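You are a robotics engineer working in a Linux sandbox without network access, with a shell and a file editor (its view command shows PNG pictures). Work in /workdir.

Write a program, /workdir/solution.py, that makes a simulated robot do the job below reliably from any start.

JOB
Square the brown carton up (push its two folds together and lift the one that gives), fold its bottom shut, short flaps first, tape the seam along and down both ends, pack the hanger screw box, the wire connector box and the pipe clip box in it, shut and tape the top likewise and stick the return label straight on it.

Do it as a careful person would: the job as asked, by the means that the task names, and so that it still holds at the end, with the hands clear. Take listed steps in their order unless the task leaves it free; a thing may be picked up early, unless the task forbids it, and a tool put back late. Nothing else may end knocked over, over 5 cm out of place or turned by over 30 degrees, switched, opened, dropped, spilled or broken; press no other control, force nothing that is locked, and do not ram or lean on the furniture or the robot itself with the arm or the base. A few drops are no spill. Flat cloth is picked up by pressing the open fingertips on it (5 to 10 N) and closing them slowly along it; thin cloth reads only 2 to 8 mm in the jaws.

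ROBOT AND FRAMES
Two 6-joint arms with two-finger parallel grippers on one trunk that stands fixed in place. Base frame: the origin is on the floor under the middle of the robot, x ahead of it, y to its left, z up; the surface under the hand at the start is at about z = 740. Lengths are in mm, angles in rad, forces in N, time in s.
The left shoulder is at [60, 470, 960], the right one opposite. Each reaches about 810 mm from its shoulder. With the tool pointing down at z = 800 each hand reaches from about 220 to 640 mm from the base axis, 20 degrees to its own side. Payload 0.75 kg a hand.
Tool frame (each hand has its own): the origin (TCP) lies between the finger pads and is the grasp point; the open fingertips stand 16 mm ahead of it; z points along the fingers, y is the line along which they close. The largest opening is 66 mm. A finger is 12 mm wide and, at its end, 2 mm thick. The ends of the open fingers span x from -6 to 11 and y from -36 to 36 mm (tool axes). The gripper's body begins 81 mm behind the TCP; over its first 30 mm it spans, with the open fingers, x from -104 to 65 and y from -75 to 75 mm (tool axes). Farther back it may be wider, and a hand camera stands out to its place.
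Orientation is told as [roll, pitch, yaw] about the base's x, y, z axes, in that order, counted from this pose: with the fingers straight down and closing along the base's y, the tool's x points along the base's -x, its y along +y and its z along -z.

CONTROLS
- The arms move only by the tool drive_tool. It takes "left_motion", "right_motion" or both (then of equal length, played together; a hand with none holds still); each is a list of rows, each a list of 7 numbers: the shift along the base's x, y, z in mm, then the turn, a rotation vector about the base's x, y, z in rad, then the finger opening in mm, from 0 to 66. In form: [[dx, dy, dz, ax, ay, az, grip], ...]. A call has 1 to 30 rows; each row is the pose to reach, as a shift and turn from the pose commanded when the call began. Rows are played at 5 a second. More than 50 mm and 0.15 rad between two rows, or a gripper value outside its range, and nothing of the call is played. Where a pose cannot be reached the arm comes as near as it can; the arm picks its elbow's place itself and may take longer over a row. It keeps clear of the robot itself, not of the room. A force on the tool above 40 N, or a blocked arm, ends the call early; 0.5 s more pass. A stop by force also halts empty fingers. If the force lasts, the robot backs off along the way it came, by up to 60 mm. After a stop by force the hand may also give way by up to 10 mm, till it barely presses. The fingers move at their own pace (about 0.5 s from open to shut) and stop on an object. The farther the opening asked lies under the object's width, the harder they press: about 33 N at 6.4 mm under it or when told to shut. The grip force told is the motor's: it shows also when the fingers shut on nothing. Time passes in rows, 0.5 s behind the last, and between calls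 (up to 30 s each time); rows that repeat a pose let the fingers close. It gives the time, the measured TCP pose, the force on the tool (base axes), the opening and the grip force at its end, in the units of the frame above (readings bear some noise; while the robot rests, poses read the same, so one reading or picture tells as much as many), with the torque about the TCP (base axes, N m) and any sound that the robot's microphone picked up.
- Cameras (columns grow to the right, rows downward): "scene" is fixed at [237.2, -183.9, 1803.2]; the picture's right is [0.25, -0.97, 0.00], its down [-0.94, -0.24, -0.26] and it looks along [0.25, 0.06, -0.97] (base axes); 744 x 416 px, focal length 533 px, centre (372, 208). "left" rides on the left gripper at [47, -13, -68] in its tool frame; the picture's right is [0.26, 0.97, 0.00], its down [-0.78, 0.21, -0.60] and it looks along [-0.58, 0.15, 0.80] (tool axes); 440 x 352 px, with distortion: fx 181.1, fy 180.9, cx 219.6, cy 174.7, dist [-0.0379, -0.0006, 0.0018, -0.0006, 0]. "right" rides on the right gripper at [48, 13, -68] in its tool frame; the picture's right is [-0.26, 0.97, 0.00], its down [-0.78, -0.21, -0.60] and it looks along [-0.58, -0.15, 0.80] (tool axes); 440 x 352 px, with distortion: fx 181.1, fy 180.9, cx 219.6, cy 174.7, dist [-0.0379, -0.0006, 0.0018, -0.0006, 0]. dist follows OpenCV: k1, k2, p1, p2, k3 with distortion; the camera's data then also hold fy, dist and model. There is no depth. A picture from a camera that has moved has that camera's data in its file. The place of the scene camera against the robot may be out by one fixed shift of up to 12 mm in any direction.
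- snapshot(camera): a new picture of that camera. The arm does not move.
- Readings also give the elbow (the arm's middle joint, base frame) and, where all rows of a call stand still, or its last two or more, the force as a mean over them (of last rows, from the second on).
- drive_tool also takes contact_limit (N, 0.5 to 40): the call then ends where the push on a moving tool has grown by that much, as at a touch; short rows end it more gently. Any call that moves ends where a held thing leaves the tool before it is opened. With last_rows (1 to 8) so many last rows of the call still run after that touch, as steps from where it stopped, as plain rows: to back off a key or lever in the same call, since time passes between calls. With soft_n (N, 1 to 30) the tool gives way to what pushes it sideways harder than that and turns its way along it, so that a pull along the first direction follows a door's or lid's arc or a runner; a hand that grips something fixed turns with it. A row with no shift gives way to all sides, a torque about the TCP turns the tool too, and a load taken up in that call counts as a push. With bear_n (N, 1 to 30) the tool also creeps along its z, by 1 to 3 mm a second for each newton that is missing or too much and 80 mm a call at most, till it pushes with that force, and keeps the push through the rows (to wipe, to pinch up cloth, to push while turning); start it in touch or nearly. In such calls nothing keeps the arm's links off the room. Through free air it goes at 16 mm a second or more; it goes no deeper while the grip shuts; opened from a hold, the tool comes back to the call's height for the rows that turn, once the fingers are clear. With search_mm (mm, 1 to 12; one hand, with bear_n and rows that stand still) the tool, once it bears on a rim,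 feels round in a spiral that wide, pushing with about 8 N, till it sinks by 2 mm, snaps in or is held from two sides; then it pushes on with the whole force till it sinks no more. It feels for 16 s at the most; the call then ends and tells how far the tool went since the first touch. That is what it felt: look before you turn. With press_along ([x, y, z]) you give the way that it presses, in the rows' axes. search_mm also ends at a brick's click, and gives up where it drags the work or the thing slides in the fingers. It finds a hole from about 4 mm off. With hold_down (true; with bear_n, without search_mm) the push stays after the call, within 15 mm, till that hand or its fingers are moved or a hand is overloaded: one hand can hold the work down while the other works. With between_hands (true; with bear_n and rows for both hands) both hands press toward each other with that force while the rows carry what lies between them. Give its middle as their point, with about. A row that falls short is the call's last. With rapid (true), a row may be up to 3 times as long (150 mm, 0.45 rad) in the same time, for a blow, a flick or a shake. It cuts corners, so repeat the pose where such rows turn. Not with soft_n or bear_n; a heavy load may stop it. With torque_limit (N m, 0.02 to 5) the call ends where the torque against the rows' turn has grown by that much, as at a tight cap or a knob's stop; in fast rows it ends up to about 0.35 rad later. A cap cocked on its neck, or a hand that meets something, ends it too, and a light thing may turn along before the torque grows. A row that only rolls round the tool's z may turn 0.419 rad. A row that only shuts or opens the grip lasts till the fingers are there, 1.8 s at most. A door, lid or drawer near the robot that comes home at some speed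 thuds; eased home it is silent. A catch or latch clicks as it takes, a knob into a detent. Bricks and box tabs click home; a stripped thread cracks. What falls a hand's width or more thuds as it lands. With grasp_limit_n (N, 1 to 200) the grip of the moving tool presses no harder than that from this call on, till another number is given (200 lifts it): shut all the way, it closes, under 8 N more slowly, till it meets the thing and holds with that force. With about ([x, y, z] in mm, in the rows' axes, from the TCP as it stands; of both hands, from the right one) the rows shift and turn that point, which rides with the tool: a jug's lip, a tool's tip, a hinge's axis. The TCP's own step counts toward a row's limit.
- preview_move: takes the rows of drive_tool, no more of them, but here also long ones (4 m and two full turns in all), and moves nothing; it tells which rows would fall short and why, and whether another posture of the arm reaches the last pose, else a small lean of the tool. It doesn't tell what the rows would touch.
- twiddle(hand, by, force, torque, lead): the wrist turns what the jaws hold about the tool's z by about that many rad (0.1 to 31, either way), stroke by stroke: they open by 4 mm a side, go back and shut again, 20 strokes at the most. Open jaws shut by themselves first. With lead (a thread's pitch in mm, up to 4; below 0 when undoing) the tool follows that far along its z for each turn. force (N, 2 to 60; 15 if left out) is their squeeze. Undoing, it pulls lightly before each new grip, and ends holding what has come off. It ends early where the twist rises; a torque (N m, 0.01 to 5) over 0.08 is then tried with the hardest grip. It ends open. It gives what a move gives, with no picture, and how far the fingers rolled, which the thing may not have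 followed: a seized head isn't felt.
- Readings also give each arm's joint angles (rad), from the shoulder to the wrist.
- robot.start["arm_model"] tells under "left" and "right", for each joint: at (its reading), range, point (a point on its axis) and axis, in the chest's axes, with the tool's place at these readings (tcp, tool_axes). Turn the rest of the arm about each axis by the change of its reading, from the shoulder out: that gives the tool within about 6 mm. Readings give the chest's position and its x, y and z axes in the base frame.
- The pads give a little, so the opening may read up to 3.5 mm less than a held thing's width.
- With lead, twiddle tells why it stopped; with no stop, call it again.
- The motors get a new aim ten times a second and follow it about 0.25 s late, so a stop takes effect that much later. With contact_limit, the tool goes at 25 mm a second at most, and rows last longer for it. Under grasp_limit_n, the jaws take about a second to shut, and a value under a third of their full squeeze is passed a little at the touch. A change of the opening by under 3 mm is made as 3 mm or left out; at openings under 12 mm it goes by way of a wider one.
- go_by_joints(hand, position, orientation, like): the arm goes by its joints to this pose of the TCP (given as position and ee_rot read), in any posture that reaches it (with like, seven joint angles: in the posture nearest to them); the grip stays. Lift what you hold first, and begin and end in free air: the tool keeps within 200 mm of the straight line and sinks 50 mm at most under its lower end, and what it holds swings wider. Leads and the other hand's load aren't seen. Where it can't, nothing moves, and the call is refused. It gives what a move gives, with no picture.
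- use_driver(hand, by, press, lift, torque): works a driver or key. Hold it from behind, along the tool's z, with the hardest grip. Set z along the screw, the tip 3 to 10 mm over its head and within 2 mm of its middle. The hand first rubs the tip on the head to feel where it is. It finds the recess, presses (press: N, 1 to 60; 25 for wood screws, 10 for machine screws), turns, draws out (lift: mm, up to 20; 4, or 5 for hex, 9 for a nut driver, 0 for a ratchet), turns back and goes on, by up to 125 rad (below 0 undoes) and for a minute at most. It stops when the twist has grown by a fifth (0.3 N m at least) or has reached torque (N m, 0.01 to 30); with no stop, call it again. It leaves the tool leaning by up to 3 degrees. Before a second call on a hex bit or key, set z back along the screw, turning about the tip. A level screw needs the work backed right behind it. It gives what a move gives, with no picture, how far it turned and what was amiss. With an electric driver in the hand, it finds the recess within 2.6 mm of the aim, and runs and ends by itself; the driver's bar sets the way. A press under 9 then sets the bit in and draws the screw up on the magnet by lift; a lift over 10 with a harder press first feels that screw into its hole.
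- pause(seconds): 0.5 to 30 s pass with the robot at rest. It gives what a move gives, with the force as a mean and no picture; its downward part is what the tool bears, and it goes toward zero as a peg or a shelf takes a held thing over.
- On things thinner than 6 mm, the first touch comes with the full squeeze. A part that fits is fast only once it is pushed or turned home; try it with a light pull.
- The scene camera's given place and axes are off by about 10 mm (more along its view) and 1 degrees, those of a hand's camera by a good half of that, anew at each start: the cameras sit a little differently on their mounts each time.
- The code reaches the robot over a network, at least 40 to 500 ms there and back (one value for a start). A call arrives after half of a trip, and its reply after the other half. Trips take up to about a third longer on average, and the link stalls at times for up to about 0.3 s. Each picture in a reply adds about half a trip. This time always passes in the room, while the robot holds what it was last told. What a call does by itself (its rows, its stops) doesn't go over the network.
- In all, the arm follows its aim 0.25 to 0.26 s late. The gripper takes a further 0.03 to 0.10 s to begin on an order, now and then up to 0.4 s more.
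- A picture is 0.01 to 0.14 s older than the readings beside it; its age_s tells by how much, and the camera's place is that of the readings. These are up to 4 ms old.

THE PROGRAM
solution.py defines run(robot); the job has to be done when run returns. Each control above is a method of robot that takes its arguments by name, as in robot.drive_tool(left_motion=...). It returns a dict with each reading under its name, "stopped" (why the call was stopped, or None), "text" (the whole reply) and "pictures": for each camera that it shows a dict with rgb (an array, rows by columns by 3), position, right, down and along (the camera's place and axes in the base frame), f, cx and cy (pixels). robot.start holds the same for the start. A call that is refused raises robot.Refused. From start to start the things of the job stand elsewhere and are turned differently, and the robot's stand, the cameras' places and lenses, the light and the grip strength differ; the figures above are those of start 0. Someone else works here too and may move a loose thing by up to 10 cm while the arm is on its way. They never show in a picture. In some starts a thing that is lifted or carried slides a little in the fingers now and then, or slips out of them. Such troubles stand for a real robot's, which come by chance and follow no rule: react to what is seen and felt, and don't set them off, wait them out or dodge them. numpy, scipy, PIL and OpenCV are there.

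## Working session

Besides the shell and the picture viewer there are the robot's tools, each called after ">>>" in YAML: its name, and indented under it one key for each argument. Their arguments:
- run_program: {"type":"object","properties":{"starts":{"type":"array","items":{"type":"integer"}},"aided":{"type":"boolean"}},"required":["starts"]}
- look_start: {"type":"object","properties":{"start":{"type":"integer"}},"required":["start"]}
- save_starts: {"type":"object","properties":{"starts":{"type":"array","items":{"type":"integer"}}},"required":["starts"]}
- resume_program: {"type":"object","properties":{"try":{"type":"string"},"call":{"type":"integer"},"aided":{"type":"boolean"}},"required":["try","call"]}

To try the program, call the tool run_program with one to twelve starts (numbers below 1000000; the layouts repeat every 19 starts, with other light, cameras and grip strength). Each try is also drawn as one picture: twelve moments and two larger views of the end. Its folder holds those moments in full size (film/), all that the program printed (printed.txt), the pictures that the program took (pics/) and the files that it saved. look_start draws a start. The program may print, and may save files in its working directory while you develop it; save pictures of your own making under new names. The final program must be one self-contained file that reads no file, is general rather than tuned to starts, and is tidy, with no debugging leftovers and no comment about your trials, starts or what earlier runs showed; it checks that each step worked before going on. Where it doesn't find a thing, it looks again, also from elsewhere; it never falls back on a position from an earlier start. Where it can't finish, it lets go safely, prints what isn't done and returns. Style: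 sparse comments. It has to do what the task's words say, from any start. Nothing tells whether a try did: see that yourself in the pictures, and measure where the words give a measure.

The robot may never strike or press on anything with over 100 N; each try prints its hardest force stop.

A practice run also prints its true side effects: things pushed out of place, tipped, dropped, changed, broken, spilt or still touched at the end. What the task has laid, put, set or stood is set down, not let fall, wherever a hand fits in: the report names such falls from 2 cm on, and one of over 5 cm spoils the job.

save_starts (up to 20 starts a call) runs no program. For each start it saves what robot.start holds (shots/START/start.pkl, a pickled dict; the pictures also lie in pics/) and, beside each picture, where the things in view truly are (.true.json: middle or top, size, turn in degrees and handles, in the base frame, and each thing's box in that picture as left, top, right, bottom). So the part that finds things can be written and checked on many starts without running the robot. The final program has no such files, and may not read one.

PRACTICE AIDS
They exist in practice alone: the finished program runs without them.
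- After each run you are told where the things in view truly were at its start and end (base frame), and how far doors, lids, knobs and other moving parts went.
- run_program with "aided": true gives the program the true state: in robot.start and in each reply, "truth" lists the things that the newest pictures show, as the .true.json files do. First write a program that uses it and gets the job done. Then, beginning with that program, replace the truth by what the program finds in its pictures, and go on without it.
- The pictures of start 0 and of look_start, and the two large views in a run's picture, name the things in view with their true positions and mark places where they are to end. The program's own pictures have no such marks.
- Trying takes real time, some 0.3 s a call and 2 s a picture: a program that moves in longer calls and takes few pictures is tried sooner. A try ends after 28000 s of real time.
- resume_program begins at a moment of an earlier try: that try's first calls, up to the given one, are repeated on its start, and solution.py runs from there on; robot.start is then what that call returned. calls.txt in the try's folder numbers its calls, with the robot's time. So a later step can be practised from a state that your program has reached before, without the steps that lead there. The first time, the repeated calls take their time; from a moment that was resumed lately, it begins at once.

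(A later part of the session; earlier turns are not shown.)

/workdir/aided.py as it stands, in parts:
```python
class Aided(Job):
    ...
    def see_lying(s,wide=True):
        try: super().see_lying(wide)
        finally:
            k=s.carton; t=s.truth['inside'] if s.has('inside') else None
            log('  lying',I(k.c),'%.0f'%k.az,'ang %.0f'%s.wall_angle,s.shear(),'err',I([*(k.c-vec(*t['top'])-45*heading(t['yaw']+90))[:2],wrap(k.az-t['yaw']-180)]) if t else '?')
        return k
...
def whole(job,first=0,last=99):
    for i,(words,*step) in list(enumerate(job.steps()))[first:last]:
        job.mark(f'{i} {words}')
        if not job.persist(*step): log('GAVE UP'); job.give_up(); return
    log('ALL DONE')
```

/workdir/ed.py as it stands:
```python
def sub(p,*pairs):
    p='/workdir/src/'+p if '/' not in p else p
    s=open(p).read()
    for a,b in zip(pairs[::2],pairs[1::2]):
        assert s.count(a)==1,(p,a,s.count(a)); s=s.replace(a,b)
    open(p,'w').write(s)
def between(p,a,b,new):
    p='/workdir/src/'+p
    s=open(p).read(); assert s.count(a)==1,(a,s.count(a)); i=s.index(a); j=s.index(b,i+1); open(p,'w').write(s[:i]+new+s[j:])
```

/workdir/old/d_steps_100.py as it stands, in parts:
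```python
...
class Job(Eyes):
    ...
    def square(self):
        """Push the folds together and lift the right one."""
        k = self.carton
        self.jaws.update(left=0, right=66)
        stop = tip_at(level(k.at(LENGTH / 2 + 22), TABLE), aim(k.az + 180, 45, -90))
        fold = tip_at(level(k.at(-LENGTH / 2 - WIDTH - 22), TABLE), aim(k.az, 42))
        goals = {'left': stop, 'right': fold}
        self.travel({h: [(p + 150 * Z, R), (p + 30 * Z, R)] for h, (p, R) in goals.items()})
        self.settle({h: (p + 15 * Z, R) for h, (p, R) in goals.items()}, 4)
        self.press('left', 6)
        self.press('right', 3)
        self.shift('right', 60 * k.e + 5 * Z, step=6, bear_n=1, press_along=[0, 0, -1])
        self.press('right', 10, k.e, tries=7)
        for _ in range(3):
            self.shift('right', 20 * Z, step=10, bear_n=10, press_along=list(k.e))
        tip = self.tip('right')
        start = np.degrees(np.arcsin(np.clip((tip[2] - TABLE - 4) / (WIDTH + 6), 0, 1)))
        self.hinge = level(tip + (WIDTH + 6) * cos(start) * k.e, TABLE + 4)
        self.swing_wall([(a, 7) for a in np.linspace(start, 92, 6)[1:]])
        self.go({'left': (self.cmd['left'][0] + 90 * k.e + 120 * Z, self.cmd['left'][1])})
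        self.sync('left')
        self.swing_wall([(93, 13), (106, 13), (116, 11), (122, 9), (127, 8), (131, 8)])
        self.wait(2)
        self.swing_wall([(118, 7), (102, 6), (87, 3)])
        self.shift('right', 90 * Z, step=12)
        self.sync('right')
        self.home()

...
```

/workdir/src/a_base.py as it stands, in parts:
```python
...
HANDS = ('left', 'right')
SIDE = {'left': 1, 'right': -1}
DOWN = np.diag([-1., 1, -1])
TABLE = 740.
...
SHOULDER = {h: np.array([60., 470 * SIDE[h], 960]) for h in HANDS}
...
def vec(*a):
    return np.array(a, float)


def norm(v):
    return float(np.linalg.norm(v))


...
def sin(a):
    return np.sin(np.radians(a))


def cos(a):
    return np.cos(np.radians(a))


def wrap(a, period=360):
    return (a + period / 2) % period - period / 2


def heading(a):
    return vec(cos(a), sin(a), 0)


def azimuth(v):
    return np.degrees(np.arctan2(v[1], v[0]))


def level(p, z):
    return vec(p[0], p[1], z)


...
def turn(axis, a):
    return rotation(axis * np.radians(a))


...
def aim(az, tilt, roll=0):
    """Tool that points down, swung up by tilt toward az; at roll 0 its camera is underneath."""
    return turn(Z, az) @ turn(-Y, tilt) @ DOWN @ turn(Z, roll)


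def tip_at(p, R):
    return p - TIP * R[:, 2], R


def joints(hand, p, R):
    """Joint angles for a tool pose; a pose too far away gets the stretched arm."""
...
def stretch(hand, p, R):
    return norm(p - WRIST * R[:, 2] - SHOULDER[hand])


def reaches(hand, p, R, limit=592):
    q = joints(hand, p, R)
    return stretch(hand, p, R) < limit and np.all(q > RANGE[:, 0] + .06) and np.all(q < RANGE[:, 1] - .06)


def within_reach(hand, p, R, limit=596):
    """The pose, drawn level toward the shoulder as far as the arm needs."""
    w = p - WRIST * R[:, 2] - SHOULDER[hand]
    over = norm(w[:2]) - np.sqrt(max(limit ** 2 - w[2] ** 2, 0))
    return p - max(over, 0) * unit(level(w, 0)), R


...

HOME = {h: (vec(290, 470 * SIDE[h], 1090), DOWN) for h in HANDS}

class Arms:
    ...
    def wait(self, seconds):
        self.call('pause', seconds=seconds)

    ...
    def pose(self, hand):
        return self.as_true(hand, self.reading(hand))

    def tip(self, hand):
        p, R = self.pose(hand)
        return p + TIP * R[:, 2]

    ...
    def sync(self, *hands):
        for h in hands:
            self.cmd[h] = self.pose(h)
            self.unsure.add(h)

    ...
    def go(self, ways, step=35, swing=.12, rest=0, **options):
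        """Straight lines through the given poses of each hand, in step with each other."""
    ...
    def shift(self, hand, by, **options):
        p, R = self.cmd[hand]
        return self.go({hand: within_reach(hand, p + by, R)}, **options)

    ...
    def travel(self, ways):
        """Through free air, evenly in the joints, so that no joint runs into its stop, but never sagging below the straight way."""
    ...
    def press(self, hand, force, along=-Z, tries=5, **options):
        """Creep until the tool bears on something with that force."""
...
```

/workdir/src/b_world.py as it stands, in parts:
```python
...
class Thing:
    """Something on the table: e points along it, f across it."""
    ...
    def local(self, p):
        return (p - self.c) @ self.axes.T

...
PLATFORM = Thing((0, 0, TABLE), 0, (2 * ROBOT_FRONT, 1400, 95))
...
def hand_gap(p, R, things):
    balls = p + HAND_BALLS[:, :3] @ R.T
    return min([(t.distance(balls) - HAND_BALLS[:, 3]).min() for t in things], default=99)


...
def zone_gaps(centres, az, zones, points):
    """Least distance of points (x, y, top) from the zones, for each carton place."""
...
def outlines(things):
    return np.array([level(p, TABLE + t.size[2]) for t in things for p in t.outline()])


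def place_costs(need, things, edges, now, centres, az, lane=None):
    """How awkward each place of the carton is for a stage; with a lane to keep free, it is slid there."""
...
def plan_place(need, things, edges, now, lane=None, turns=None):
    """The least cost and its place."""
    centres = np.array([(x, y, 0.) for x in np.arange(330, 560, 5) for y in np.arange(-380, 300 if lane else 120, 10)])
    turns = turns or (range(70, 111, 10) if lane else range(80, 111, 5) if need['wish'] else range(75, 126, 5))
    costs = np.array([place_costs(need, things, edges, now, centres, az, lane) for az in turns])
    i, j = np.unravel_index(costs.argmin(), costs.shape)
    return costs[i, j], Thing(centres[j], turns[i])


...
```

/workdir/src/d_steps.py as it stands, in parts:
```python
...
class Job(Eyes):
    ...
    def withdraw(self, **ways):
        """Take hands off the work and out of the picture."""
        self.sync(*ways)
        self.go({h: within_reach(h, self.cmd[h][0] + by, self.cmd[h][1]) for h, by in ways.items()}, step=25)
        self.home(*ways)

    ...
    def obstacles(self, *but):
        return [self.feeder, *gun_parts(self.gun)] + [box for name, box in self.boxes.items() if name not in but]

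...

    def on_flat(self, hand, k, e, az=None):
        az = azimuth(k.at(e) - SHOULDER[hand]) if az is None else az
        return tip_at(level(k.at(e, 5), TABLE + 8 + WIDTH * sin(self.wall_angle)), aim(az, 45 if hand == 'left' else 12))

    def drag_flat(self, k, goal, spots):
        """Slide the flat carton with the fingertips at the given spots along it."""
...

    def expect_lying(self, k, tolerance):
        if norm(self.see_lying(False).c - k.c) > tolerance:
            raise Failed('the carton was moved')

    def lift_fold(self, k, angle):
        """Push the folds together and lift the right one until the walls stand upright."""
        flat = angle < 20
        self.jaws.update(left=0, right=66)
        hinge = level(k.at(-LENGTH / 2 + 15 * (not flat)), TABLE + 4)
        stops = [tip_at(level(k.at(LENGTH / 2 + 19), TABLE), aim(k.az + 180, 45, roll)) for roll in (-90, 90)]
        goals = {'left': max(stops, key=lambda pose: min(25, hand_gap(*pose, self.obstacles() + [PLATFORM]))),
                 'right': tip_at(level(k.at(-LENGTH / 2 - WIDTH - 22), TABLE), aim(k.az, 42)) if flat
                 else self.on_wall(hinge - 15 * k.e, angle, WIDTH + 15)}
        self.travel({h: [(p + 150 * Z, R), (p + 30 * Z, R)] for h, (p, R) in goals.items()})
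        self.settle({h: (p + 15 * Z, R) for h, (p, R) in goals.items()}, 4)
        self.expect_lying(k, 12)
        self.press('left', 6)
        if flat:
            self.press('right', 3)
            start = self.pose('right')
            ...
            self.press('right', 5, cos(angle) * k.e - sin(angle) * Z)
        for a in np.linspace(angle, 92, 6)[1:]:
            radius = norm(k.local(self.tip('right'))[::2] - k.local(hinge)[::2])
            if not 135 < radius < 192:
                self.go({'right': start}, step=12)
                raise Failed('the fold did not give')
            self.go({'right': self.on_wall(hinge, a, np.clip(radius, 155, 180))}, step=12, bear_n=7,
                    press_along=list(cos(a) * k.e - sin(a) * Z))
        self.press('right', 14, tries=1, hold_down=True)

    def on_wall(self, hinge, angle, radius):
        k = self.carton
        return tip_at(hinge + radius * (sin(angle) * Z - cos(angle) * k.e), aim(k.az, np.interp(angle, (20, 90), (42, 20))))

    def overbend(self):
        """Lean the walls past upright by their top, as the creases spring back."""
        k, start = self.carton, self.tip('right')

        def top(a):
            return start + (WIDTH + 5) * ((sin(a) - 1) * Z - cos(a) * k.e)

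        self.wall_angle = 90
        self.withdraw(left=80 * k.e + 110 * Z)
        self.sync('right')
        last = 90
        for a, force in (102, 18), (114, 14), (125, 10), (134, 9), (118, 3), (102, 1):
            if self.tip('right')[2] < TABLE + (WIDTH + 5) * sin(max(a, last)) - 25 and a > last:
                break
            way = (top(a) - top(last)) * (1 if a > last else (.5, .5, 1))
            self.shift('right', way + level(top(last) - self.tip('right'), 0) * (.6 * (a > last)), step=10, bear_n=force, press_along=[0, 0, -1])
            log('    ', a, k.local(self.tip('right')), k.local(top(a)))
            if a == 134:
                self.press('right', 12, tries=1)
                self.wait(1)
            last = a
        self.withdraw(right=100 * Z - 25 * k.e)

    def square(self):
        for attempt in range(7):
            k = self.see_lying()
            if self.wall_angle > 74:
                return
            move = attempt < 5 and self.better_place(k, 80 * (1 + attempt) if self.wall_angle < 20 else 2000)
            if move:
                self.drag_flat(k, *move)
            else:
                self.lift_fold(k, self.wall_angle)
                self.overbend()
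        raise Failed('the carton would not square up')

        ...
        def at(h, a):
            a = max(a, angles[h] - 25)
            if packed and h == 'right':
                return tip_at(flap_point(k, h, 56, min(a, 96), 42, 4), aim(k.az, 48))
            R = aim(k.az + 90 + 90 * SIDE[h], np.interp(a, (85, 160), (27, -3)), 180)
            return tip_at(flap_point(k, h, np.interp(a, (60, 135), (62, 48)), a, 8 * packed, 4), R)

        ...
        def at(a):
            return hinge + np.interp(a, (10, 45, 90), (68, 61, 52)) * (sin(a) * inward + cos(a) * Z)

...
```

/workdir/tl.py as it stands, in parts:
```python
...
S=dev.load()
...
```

View /workdir/v/a.png

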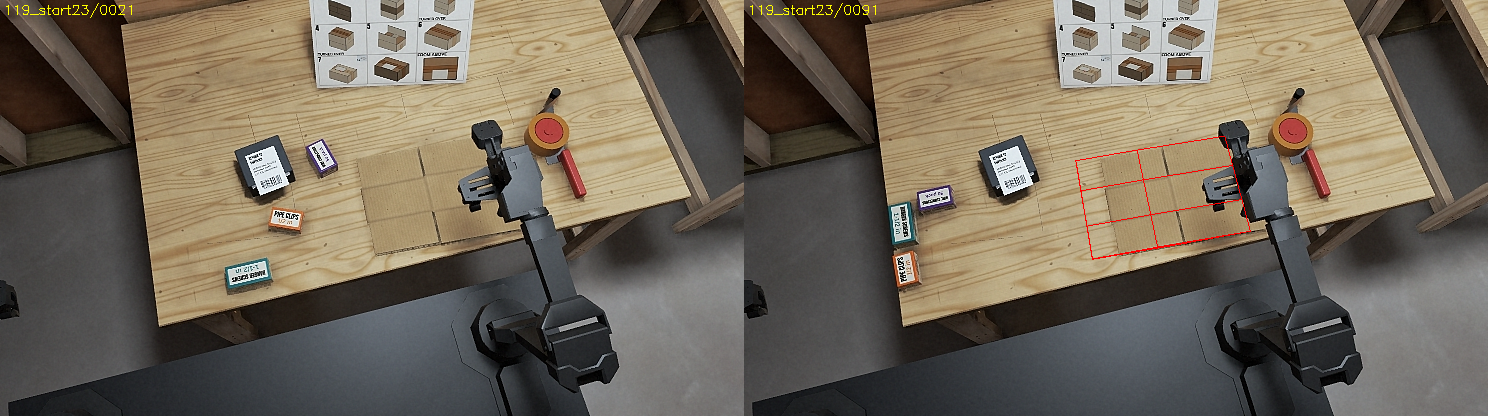

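```bash
cd /workdir && python3 - <<'EOF'
from ed import *
sub('a_base.py',"HOME = {h: (vec(290, 470 * SIDE[h], 1090), DOWN) for h in HANDS}","HOME = {'left': (vec(290, 470, 1090), DOWN), 'right': (vec(260, -570, 1090), DOWN)}")
between('d_steps.py',"    def on_flat(","    def expect_lying(",'''    def drag_flat(self, k, goal, e):
        """Slide the flat carton with the right fingertips at e along it."""
        az = azimuth((k.at(e) + goal.at(e)) / 2 - SHOULDER['right']) + (k.az - goal.az) / 2
        p, R = tip_at(level(k.at(e, 5), TABLE + 8 + WIDTH * sin(self.wall_angle)), aim(az, 12))
        self.jaws['right'] = 66
        self.travel({'right': [(p + 130 * Z, R), (p + 15 * Z, R)]})
        self.expect_lying(k, 25)
        self.press('right', 5)
        for _ in range(3):
            k, tip, (p, R) = self.carton, self.tip('right'), self.cmd['right']
            way, swing = level(goal.at(*k.local(tip)) - tip, 0), goal.az - k.az
            if norm(way) < 6 and abs(swing) < 3:
                break
            bend = X * way[0] if way[0] < 0 else Y * way[1]
            self.go({'right': [within_reach('right', p + bend, turn(Z, swing / 2) @ R), within_reach('right', p + way, turn(Z, swing) @ R)]},
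                    step=18, swing=.06, bear_n=10, press_along=[0, 0, -1])
            self.carton = Thing(level(goal.c + self.tip('right') - tip - way, k.c[2]), goal.az)
            self.see_lying(False)
        log('DRAG', e, I(goal.c), goal.az)
        self.withdraw(right=120 * Z)

    def better_place(self, k, gain):
        """Where the flat carton is easier to open by that much, and the spot to drag it by; drawn aside by one end, it turns about the other."""
        scene = STAGES['square'], self.obstacles(), self.edges, k

        def cost(place):
            return place_costs(*scene, level(place.c, 0)[None], place.az)[0]

        def room(place):
            return zone_gaps(place.c[None], place.az, [(-287, 121, -137, 137, 0)], outlines(self.obstacles()))[0]

        least, goal = plan_place(*scene, turns=[k.az])
        plans = [(cost(k), None), (1.2 * least + gain, (goal, -10))]
        least, goal = plan_place(*scene)
        for e, pivot in (95, -196), (-196, 95):
            place = Thing(k.at(pivot) - pivot * heading(goal.az), goal.az)
            if room(place) > min(8, room(k)) and max(self.edges[0] + 40, ROBOT_FRONT + 130) < place.at(e)[0] < FAR_LIMIT - 130:
                plans.append((1.3 * least + 2 * gain + cost(place) / 1e4, (place, e)))
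        log('flat', [round(c) for c, _ in plans])
        return min(plans, key=lambda plan: plan[0])[1]

    def stops(self, k):
        """Poses of the left fingertips against the left fold, and higher up, where the wall can lean over them."""
        def poses(skew, roll):
            return [tip_at(level(k.at(LENGTH / 2 + 19), TABLE + up), aim(k.az + 180 + skew, tilt, roll))
                    for up, tilt in ((0, 45), (45, 66), (150, 45))]

        def awkward(skew, roll):
            return abs(skew) + sum(max(0, 25 - hand_gap(*pose, self.obstacles() + [PLATFORM])) + max(0, stretch('left', *pose) - 570)
                                   + 200 * (not reaches('left', *pose, 606)) for pose in poses(skew, roll))

        return poses(*min(itertools.product((0, 12, 24, -12), (-90, 90)), key=lambda way: awkward(*way)))[:2]

''')
sub('d_steps.py',"def lift_fold(self, k, angle):","def lift_fold(self, k, angle, stop):",
"""        stops = [tip_at(level(k.at(LENGTH / 2 + 19), TABLE), aim(k.az + 180, 45, roll)) for roll in (-90, 90)]
        goals = {'left': max(stops, key=lambda pose: min(25, hand_gap(*pose, self.obstacles() + [PLATFORM]))),
""","""        goals = {'left': stop,
""","""        self.press('right', 14, tries=1, hold_down=True)

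    def on_wall""","""
    def on_wall""",
"""                self.lift_fold(k, self.wall_angle)
                self.overbend()
""","""                low, high = self.stops(k)
                self.lift_fold(k, self.wall_angle, low)
                self.overbend(high[1])
""","for attempt in range(7):\n            k = self.see_lying()","for attempt in range(8):\n            k = self.see_lying()")
between('d_steps.py',"    def overbend(","    def square(",'''    def overbend(self, R):
        """Lean the walls far past upright, as the creases spring back: the right fingertips push on until they slide onto the top."""
        k, lag = self.carton, level(self.cmd['left'][0] - self.pose('left')[0], 0)
        self.wall_angle = 90
        self.go({'left': tip_at(self.tip('left') + lag + 52 * Z, R)}, step=10)
        for gap, height in (222, 166), (194, 159), (160, 159):
            ahead = (self.tip('left') - self.tip('right')) @ k.e - gap
            self.shift('right', np.clip(ahead, 0, 45) * k.e + (TABLE + height - self.tip('right')[2]) * Z, step=7)
            log('    ', k.local(self.tip('right')), k.local(self.tip('left')))
        self.press('right', 8, tries=1, hold_down=True)
        self.withdraw(left=100 * k.e + 110 * Z)
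        self.sync('right')
        last = 180 - np.degrees(np.arcsin(np.clip((self.tip('right')[2] - TABLE - 8) / WIDTH, .7, 1)))
        for a, force in ((last + 134) / 2, 13), (134, 10), (118, 3), (102, 1):
            way = (WIDTH + 5) * ((sin(a) - sin(last)) * Z - (cos(a) - cos(last)) * k.e)
            self.shift('right', way * (1 if a > last else (.5, .5, 1)), step=10, bear_n=force, press_along=[0, 0, -1])
            log('    ', last, a, k.local(self.tip('right')))
            if a == 134:
                self.press('right', 12, tries=1)
                self.wait(1)
            last = a
        self.withdraw(right=100 * Z - 25 * k.e)

''')
EOF
cat > tbp.py <<'EOF'
from tsq import *
S.I=lambda v:'('+','.join('%.0f'%x for x in v)+')'
for s in range(19):
    edges,k,lab,feeder,gun=scene(s); j=S.Job.__new__(S.Job); j.edges,j.feeder,j.gun,j.boxes=edges,feeder,gun,{}
    if s in(6,14,16): j.gun=S.Thing(gun.c-90*S.Y,gun.az)
    txt=f'{s} {S.I([*k.c[:2],k.az])}'
    for a in range(5):
        m=j.better_place(k,80*(1+a))
        if not m: break
        k=m[0]; txt+=f' -{m[1]}> {S.I([*k.c[:2],k.az])}'
    lo,hi=j.stops(k); print(txt,'%.0f'%S.place_costs(S.STAGES['square'],j.obstacles(),edges,k,S.level(k.c,0)[None],k.az)[0],'skew %.0f'%S.wrap(S.azimuth(lo[1][:,2])-k.az-180),[round(S.stretch('left',*p)) for p in(lo,hi)],[round(S.hand_gap(*p,j.obstacles()+[S.PLATFORM])) for p in(lo,hi)],[round(S.joints('left',*p)[5],1) for p in(lo,hi)])
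EOF
python3 tbp.py; cat > cfg.py <<'EOF'
exec(open('/workdir/aided.py').read())
def main(s):
    if s.stepname.startswith('1'): whole(s,1,2)
    else: whole(s,0,2)
EOF
```

```text
0 (513,-283,90) --10> (380,-240,90) 0 skew 0 [531, 500] [94, 102] [np.float64(-0.1), np.float64(0.7)]
1 (456,-157,75) -95> (406,-150,90) --10> (365,-90,90) 0 skew 0 [412, 388] [73, 78] [np.float64(0.7), np.float64(1.1)]
2 (447,-212,85) --10> (375,-210,85) 58 skew 12 [502, 468] [21, 25] [np.float64(0.1), np.float64(0.9)]
3 (561,-323,96) --10> (390,-260,96) 11 skew 0 [537, 501] [86, 92] [np.float64(-0.3), np.float64(0.8)]
4 (453,-374,87) --196> (458,-374,90) --10> (350,-300,90) 0 skew 0 [564, 529] [78, 75] [np.float64(-0.4), np.float64(0.6)]
5 (520,-165,90) --10> (385,-140,90) 1 skew 0 [460, 434] [71, 72] [np.float64(0.4), np.float64(1.0)]
6 (381,-303,98) --196> (367,-304,90) --10> (330,-340,90) 3135 skew 12 [578, 537] [30, 43] [np.float64(-1.0), np.float64(0.9)]
7 (491,-387,108) -95> (551,-378,90) --10> (330,-310,90) 534 skew 0 [562, 527] [63, 63] [np.float64(-0.4), np.float64(0.7)]
8 (449,-309,101) --196> (431,-311,90) --10> (370,-290,90) 61 skew 0 [566, 532] [33, 31] [np.float64(2.8), np.float64(-2.6)]
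9 (461,-229,94) --10> (355,-150,94) 128 skew 0 [434, 403] [55, 58] [np.float64(0.6), np.float64(1.1)]
10 (556,-252,85) --10> (385,-240,85) 61 skew 12 [532, 497] [48, 49] [np.float64(3.0), np.float64(-2.3)]
11 (452,-206,97) --10> (400,-120,97) 25 skew 0 [433, 403] [108, 105] [np.float64(0.6), np.float64(1.1)]
12 (537,-283,77) -95> (493,-278,90) --10> (345,-250,90) 58 skew 0 [519, 486] [61, 62] [np.float64(-0.0), np.float64(0.8)]
13 (451,-238,95) --10> (380,-200,95) 9 skew 0 [485, 452] [64, 65] [np.float64(0.2), np.float64(1.0)]
14 (450,-262,76) -95> (402,-256,90) --10> (335,-280,90) 366 skew 0 [539, 505] [29, 29] [np.float64(2.9), np.float64(-2.4)]
15 (418,-254,114) --196> (379,-262,90) --10> (380,-220,90) 0 skew 0 [515, 485] [108, 113] [np.float64(0.1), np.float64(0.8)]
16 (420,-265,90) --10> (350,-300,90) 72 skew 0 [564, 529] [44, 44] [np.float64(2.7), np.float64(-2.5)]
17 (511,-266,99) --10> (370,-190,99) 145 skew 0 [461, 426] [71, 67] [np.float64(0.4), np.float64(1.2)]
18 (520,-165,90) --10> (385,-140,90) 1 skew 0 [460, 434] [71, 72] [np.float64(0.4), np.float64(1.0)]
```

```bash
cd /workdir && python3 - <<'EOF'
from ed import *
sub('d_steps.py',"""        def awkward(skew, roll):
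            return abs(skew) + sum(max(0, 25 - hand_gap(*pose, self.obstacles() + [PLATFORM])) + max(0, stretch('left', *pose) - 570)
                                   + 200 * (not reaches('left', *pose, 606)) for pose in poses(skew, roll))

        return poses(*min(itertools.product((0, 12, 24, -12), (-90, 90)), key=lambda way: awkward(*way)))[:2]
""","""        def awkward(way):
            cost = abs(way[0]) + 200 * (np.ptp([joints('left', *pose)[5] for pose in poses(*way)]) > 2)
            return cost + sum(max(0, 25 - hand_gap(*pose, self.obstacles() + [PLATFORM])) + max(0, stretch('left', *pose) - 570)
                              + 200 * (not reaches('left', *pose, 606)) for pose in poses(*way))

        return poses(*min(itertools.product((0, 12, 24, -12), (-90, 90)), key=awkward))[:2]
""","least, goal = plan_place(*scene, turns=[k.az])","least, goal = plan_place(*scene, turns=k.az + vec(-4, 0, 4))",
"turns = turns or (range(70, 111, 10) if lane else range(80, 111, 5) if need['wish'] else range(75, 126, 5))" if 0 else "for attempt in range(8):","for attempt in range(8):")
sub('b_world.py',"    turns = turns or (range(70, 111, 10) if lane else range(80, 111, 5) if need['wish'] else range(75, 126, 5))\n",
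"    if turns is None:\n        turns = range(70, 111, 10) if lane else range(80, 111, 5) if need['wish'] else range(75, 126, 5)\n")
EOF
sed -i 's/\[round(S.joints(.left.,\*p)\[5\],1) for p in(lo,hi)\]/np.array([S.joints("left",*p)[3:] for p in(lo,hi)]).ravel()/' tbp.py; python3 tbp.py
```

```text
0 (513,-283,90) --10> (380,-240,90) 0 skew 0 [531, 500] [94, 102] [-1.1  0.5 -0.1 -1.9  0.7  0.7]
1 (456,-157,75) -95> (406,-150,90) --10> (365,-90,90) 0 skew 0 [412, 388] [73, 78] [-1.6  0.6  0.7 -2.   0.9  1.1]
2 (447,-212,85) --10> (355,-200,89) 22 skew 0 [488, 458] [38, 38] [-1.3  0.5  0.2 -2.   0.8  0.9]
3 (561,-323,96) --10> (385,-280,92) 7 skew 0 [560, 527] [74, 77] [-0.9  0.5 -0.4 -1.9  0.6  0.6]
4 (453,-374,87) --10> (355,-300,91) 1 skew 0 [564, 529] [76, 74] [-0.8  0.5 -0.4 -1.9  0.5  0.6]
5 (520,-165,90) --10> (385,-140,90) 1 skew 0 [460, 434] [71, 72] [-1.4  0.5  0.4 -1.9  0.8  1. ]
6 (381,-303,98) --196> (367,-304,90) --10> (330,-340,90) 3135 skew 0 [588, 552] [14, 17] [-0.6  0.6 -0.7 -1.8  0.5  0.5]
7 (491,-387,108) -95> (551,-378,90) --10> (330,-310,90) 534 skew 0 [562, 527] [63, 63] [-0.8  0.5 -0.4 -1.9  0.5  0.7]
8 (449,-309,101) --196> (431,-311,90) --10> (370,-290,90) 61 skew 12 [552, 513] [11, 22] [-0.7  0.3 -0.6 -2.3  0.4  0.9]
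9 (461,-229,94) --10> (345,-190,90) 129 skew 0 [471, 440] [51, 52] [-1.4  0.5  0.3 -2.1  0.8  1. ]
10 (556,-252,85) --10> (385,-240,85) 61 skew 12 [532, 497] [10, 21] [-1.   0.4 -0.2 -2.1  0.6  0.8]
11 (452,-206,97) --10> (410,-120,93) 7 skew 0 [454, 428] [89, 99] [-1.4  0.5  0.5 -2.   0.8  1. ]
12 (537,-283,77) -95> (493,-278,90) --10> (345,-250,90) 58 skew 0 [519, 486] [61, 62] [-1.1  0.4 -0.  -2.   0.7  0.8]
13 (451,-238,95) --10> (375,-230,91) 1 skew 0 [517, 485] [67, 59] [-1.2  0.5  0.  -2.   0.7  0.8]
14 (450,-262,76) -95> (402,-256,90) --10> (360,-290,86) 337 skew 12 [556, 519] [7, 2] [-0.8  0.4 -0.5 -2.1  0.5  0.8]
15 (418,-254,114) --196> (379,-262,90) --10> (380,-220,90) 0 skew 0 [515, 485] [108, 113] [-1.2  0.5  0.1 -1.9  0.7  0.8]
16 (420,-265,90) --10> (350,-300,90) 72 skew 0 [564, 529] [7, 10] [-0.8  0.5 -0.4 -1.9  0.6  0.6]
17 (511,-266,99) --10> (360,-220,95) 72 skew 0 [490, 455] [66, 69] [-1.4  0.4  0.2 -2.2  0.7  1. ]
18 (520,-165,90) --10> (385,-140,90) 1 skew 0 [460, 434] [71, 72] [-1.4  0.5  0.4 -1.9  0.8  1. ]
```

```bash
cd /workdir; cat cfg.py; cat solution.py; wc -l src/*.py; ls
```

```text
exec(open('/workdir/aided.py').read())
def main(s):
    if s.stepname.startswith('1'): whole(s,1,2)
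    else: whole(s,0,2)
import sys
sys.path.insert(0, '/workdir')
from dev import run
   299 src/a_base.py
   150 src/b_world.py
   529 src/c_core.py
   161 src/c_eyes.py
  1041 src/d_steps.py
     9 src/e_run.py
  2189 total
__pycache__
aid.py
aided.py
build.py
cfg.py
cfg_pre.py
dev.py
ed.py
last.sh
lg.sh
lgs.sh
lib.py
lk.py
maps.py
mont.py
old
pics
rng.sh
runs
shots
sm.sh
solution.py
src
src_bak_0700
src_bak_1530
src_bak_1800
start0
t1.py
t2.py
t3.py
t4.py
tape.sh
tbox.py
tbp.py
tcal.py
tcal2.py
tcal3.py
tdraw.py
tf.py
tfin.py
tfit.py
tflap.py
tgun.py
tl.py
tlay.py
tplan.py
tsmall.py
tsq.py
twall.py
v
```

```bash
cd /workdir; grep -n "    def \|^def \|^class " src/d_steps.py; cat aided.py; cat dev.py; cat sm.sh
```

```text
10:class Job(Eyes):
11:    def __init__(self, robot):
16:    def withdraw(self, **ways):
22:    def persist(self, step, *args):
35:    def give_up(self):
43:    def holds(self, hand):
46:    def check_load(self):
51:    def release(self):
70:    def obstacles(self, *but):
75:    def box_grasp(self, hand, name, packing=False, box=None):
95:    def pick_box(self, hand, name, packing=0):
126:    def put_box(self, hand, name, place):
144:    def free_spot(self, name, cost, awkward=lambda box: 0):
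163:    def work_gap(self, box):
167:    def parking(self, box):
172:    def footprint(self):
176:    def shove(self, name):
203:    def park(self, name):
205:        def handover(box):
208:        def awkward(box):
226:    def make_room(self):
236:    def clear_table(self):
247:    def drag_flat(self, k, goal, e):
268:    def better_place(self, k, gain):
272:        def cost(place):
275:        def room(place):
288:    def stops(self, k):
290:        def poses(skew, roll):
294:        def awkward(way):
301:    def expect_lying(self, k, tolerance):
305:    def lift_fold(self, k, angle, stop):
338:    def on_wall(self, hinge, angle, radius):
342:    def overbend(self, R):
365:    def square(self):
381:    def carry(self, hold, goal, roll, place):
389:        def grasp(h, base, c, az, t, gap=0):
394:        def strain(h, base):
401:        def span():
404:        def squeeze(ways, force=10, **options):
410:        def follow(stations, step):
458:    def place_for(self, height):
462:    def stand_up(self):
469:    def turn_over(self):
475:    def slide(self, place):
482:    def line_up(self, *free):
484:        def excess(k):
498:    def fold_short(self):
504:        def at(h, a):
531:    def pinch_flap(self, flap):
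541:    def swing_flap(self, flap, along=68):
548:        def at(a):
569:    def hold_flap(self, flap):
578:    def straddle(self, side):
597:    def shut(self):
623:    def seal(self):
648:    def spread_flap(self):
656:        def at(a):
674:    def pack_box(self, name):
693:        def at(e, f, z):
716:    def hover_over_gun(self):
727:    def grip_gun(self, along):
733:    def take_gun(self):
747:    def let_hang(self, hand, along, *cameras):
757:    def gun_pose(self, hand, place, slope):
766:    def roller(self, hand, pose=None):
770:    def lay_strip(self, hand):
774:        def roll(*stations, step=8):
781:        def hover(along, up, slope):
820:    def pass_gun(self, giver, taker):
852:    def hold_carton(self, hand):
860:    def let_go(self, hand):
864:    def put_gun_back(self):
875:        def at(slope, lean):
890:    def slide_gun(self, place):
902:    def tape(self, bare):
933:    def take_label(self, hand, skew, roll):
949:    def lay_label(self, hand, grasp):
955:        def tips(e, up):
992:    def dab_label(self, label):
1009:    def stick_label(self):
1037:    def steps(self):
class Aided(Job):
    """Own perception throughout; the truth, where there is one, is only logged."""
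    watch=0
    def snap(s,c): return s.view(c)
    def has(s,n): return n in getattr(s,'seen',())
    def tstand(s):
        T={n:s.truth[n] for n in s.seen}; g=s.carton; cs=[]
        for n,t in T.items():
            if n.endswith('flap') and n.split()[0] in('front','back') and 'axis' in t and abs(t['axis'][2])<.2:
                pv=vec(*t['pivot']); az=wrap(azimuth(t['axis'])-90,180)+90; f=heading(az-90); cs.append((pv-np.sign((pv-g.c)@f)*87*f,az))
        if not cs: return None,{}
        k=Thing(level(np.mean([c for c,_ in cs],0),g.c[2]),np.mean([a for _,a in cs])); ang={}
        for n in FLAPS:
            m=f"{n} {'bottom' if g.c[2]>850 else 'top'} flap"
            if m in T:
                d=k.local(vec(*T[m]['pivot'])); ang[('left' if d[0]>0 else 'right') if n in('left','right') else ('back' if d[1]>0 else 'front')]=T[m]['now']
        return k,ang
    def shear(s): T=s.truth; return [T[k]['now'] if k!='back wall' else 180-T[k]['now'] for k in ('left wall','right wall','back wall') if s.has(k)][:1]
    def see_standing(s,*free):
        g=s.carton
        try: super().see_standing(*free)
        finally:
            k=s.carton; t,ang=s.tstand()
            log('  standing',I(k.c),'%.0f'%k.az,'moved',I((k.c-g.c)[:2]),'err',I([*(k.c-t.c)[:2],k.az-t.az]) if t else '?',' '.join(f"{n[0]}{'*'*(n in free)}{s.flaps[n]:.0f}/{ang.get(n,np.nan):.0f}".replace('/nan','') for n in FLAPS),s.shear())
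        return k
    def see_lying(s,wide=True):
        try: super().see_lying(wide)
        finally:
            k=s.carton; t=s.truth['inside'] if s.has('inside') else None
            log('  lying',I(k.c),'%.0f'%k.az,'ang %.0f'%s.wall_angle,s.shear(),'err',I([*(k.c-vec(*t['top'])-45*heading(t['yaw']+90))[:2],wrap(k.az-t['yaw']-180)]) if t else '?')
        return k
    def survey(s):
        super().survey(); log('  edges',I(s.edges),'carton',I(s.carton.c),'%.0f'%s.carton.az,'label',I(s.label.c),'%.0f'%s.label.az,'gun',I(s.gun.c),'%.0f'%s.gun.az,[I(b.c[:2]) for b in s.boxes.values()])
    def tgun(s,hand):
        t=s.truth['red tape gun']; c=vec(*t['centre']); h=vec(*t['handles'][0]); a=unit(c-h); R=s.pose(hand)[1]
        w=unit(np.cross(a,-SIDE[hand]*R[:,1])); u=turn(w,-10.3)@a; return h,np.stack([u,np.cross(w,u),w],1)
    def gst(s,tag,hand):
        txt=''
        if s.watch and s.truth:
            s.snap('scene'); k=s.tstand()[0]
            if s.has('red tape gun'):
                k=s.tk=k or getattr(s,'tk',s.carton); o,A=s.tgun(hand); txt=f"true {I(k.local(o+A@ROLLER_AT)*(SIDE[hand],1,1))} slope {np.degrees(np.arctan2(-A[2,0],-SIDE[hand]*A[:,0]@k.e)):.0f} carton {I([*s.carton.local(k.c)[:2],k.az-s.carton.az])}"
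        log('  ',str((tuple(round(x) for x in tag[0]),tag[1])),'est',I(s.roller(hand)),txt,'g%.0f'%s.opening(hand),*(('holder',I(s.carton.local(s.tip(HANDS[hand=='left']))),I(s.carton.axes@s.force(HANDS[hand=='left'])),'F',I(s.carton.axes@s.force(hand))) if s.watch else ()))
    def gpose(s,hand):
        if not(s.watch and s.truth): return
        s.snap('right')
        if s.has('red tape gun'):
            o,A=s.tgun(hand); R=s.pose(hand)[1]; log('   gun',hand,'true lean %.0f'%np.degrees(np.arctan2(A[:,0]@R[:,0],A[:,0]@R[:,2])),'off',I((o-s.tip(hand))@A),'held',I(s.held),'g%.0f'%s.opening(hand))
    def lab(s,tag):
        if not(s.watch and s.truth): return
        s.snap('scene'); k=s.tstand()[0] or s.carton
        if s.has('return label'): t=s.truth['return label']; log('  ',tag,I(k.local(vec(*t['centre']))),'yaw',round(wrap(t['yaw']+90-k.az,180)),'tilt',t['tilt'],s.sounds); s.sounds.clear()
def whole(job,first=0,last=99):
    for i,(words,*step) in list(enumerate(job.steps()))[first:last]:
        job.mark(f'{i} {words}')
        if not job.persist(*step): log('GAVE UP'); job.give_up(); return
    log('ALL DONE')
"""Harness: logging, truth, saving and resuming. Not part of the final program."""
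import sys, os, glob, pickle, json, time, traceback, types
import numpy as np
np.set_printoptions(precision=1, suppress=True, linewidth=220)
def source(): return '\n\n'.join(open(f).read() for f in sorted(glob.glob('/workdir/src/[a-z]_*.py')))
def load():
    m=types.ModuleType('sol'); sys.modules['sol']=m
    for f in sorted(glob.glob('/workdir/src/[a-z]_*.py')): exec(compile(open(f).read(),f,'exec'),m.__dict__)
    return m
def key(r): return '%.1f_%.0f_%.0f'%(r['clock'],r['left_position'][0],r['right_position'][0])
def run(robot):
    import cv2; cv2.setNumThreads(1)
    S=load(); cfg={}
    exec(compile(open('/workdir/cfg.py').read(),'cfg','exec'),S.__dict__)
    logf=open('log.txt','a'); t0=time.time()
    def log(*a): print(*[np.round(x,1) if isinstance(x,(float,np.ndarray)) else x for x in a],file=logf,flush=True)
    S.log=log; S.print=log
    I=lambda v:'('+','.join('%.0f'%x for x in v)+')'
    S.I=I
    class Dev(S.Aided if hasattr(S,'Aided') else S.Job):
        n=0; npic=0; verbose=True
        def call(s,control,**a):
            before={h:s.pose(h) for h in S.HANDS}
            t1=time.time(); c1=s.read['clock']; r=super().call(control,**a); s.n+=1; print(control,len(a.get('left_motion',a.get('right_motion',[]))),'bear_n' in a,round(s.read['clock']-c1,2),round(time.time()-t1,2),file=open('times.txt','a'))
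            if 'truth' in r and control=='snapshot':
                s.seen=[t['name'].replace('brown carton ','') for t in r['truth']]
                s.truth={**s.truth,**dict(zip(s.seen,r['truth']))}
            if control=='snapshot':
                s.npic+=1; c=a['camera']; who=[f.name for f in traceback.extract_stack() if f.filename.startswith('/workdir/src') or f.filename=='cfg']
                pic={k:v for k,v in r['pictures'][c].items() if k!='rgb'}
                import cv2; os.makedirs('p',exist_ok=True); cv2.imwrite(f'p/{s.n:04d}_{c}.png',r['pictures'][c]['rgb'][...,::-1])
                v=S.View.of({**pic,'rgb':r['pictures'][c]['rgb']}); v=v if s.camera is None else v.moved(s.camera[:3],s.camera[3:]) if c=='scene' else v.carried(s.reading(c),s.pose(c),s.errors[c][6:])
                pickle.dump(dict(view=(v.eye,v.axes,v.focal,v.centre),carton=hasattr(s,'carton') and (s.carton.c,s.carton.az),flaps=dict(s.flaps),held=getattr(s,'held',None),pic=pic,truth=r.get('truth'),who=who,pose={h:s.pose(h) for h in S.HANDS},jaws=dict(s.jaws),step=s.stepname),open(f'p/{s.n:04d}_{c}.pkl','wb'))
            if control=='drive_tool':
                ex={k:v for k,v in r.items() if k not in ('clock','stopped','text','pictures','truth','chest position','chest axes') and not k.startswith(('left_','right_')) and 'joints allow' not in k and 'stop' not in k}
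                txt=''
                for h in S.HANDS:
                    if h+'_motion' in a:
                        want=s.cmd[h][0]+np.array(a[h+'_motion'][-1][:3])
                        txt+=f" {h[0].upper()}{I(s.pose(h)[0])} lag{I(want-s.pose(h)[0])} F{I(s.force(h))} g{s.opening(h):.0f}"
                opt=''.join(f' {k[:4]}{v}' for k,v in a.items() if k in('bear_n','contact_limit'))
                bad=(' !!'+r['stopped'][:70] if r['stopped'] else '')+(' '+str(ex)[:150] if ex else '')
                print(f'#{s.n}{txt}{opt}{bad}',file=logf,flush=True)
            return r
    if robot.start['clock']>0:
        want=[float(x) for x in key(robot.start).split('_')]
        fs=sorted([f for f in glob.glob('/workdir/runs/*/st_*.pkl') if np.allclose([float(x) for x in f[:-4].split('_')[-3:]],want,atol=np.array([1.5,12,12]))],key=os.path.getmtime)
        if not fs: raise SystemExit('no state '+key(robot.start))
        job=Dev.__new__(Dev); job.__dict__.update(pickle.load(open(fs[-1],'rb'))); job.robot=robot; job.read=robot.start; job.__dict__.setdefault('unsure',set(S.HANDS))
    else:
        job=Dev(robot); job.truth={t['name'].replace('brown carton ',''):t for t in robot.start.get('truth',[])}; job.seen=list(job.truth); job.stepname=''
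    def mark(name):
        job.stepname=name
        pickle.dump({k:v for k,v in job.__dict__.items() if k not in('robot','mark')},open(f'st_{job.n}_{key(job.read)}.pkl','wb'))
        log(f'== {name} @call {job.n} pics {job.npic} clock {job.read["clock"]:.0f} real {time.time()-t0:.0f} cpu {time.process_time():.0f}')
    job.mark=mark
    try: S.main(job)
    except Exception: log(traceback.format_exc()[-900:])
    mark('end')
#!/bin/bash
# sm.sh N: step summary of all starts of a run
for r in $(ls -d /workdir/runs/$1_start* | sort -V); do echo -n "${r##*/}: "; grep '^== [0-9e]\|Trouble\|GAVE\|ALL DONE\|^Some\|^The ' $r/log.txt | sed -E 's/^== ([0-9]|end) .*@call ([0-9]+).*/[\1@\2]/; s/Trouble: //' | tr '\n' ' ' | cut -c1-${2:-600}; echo; done
```

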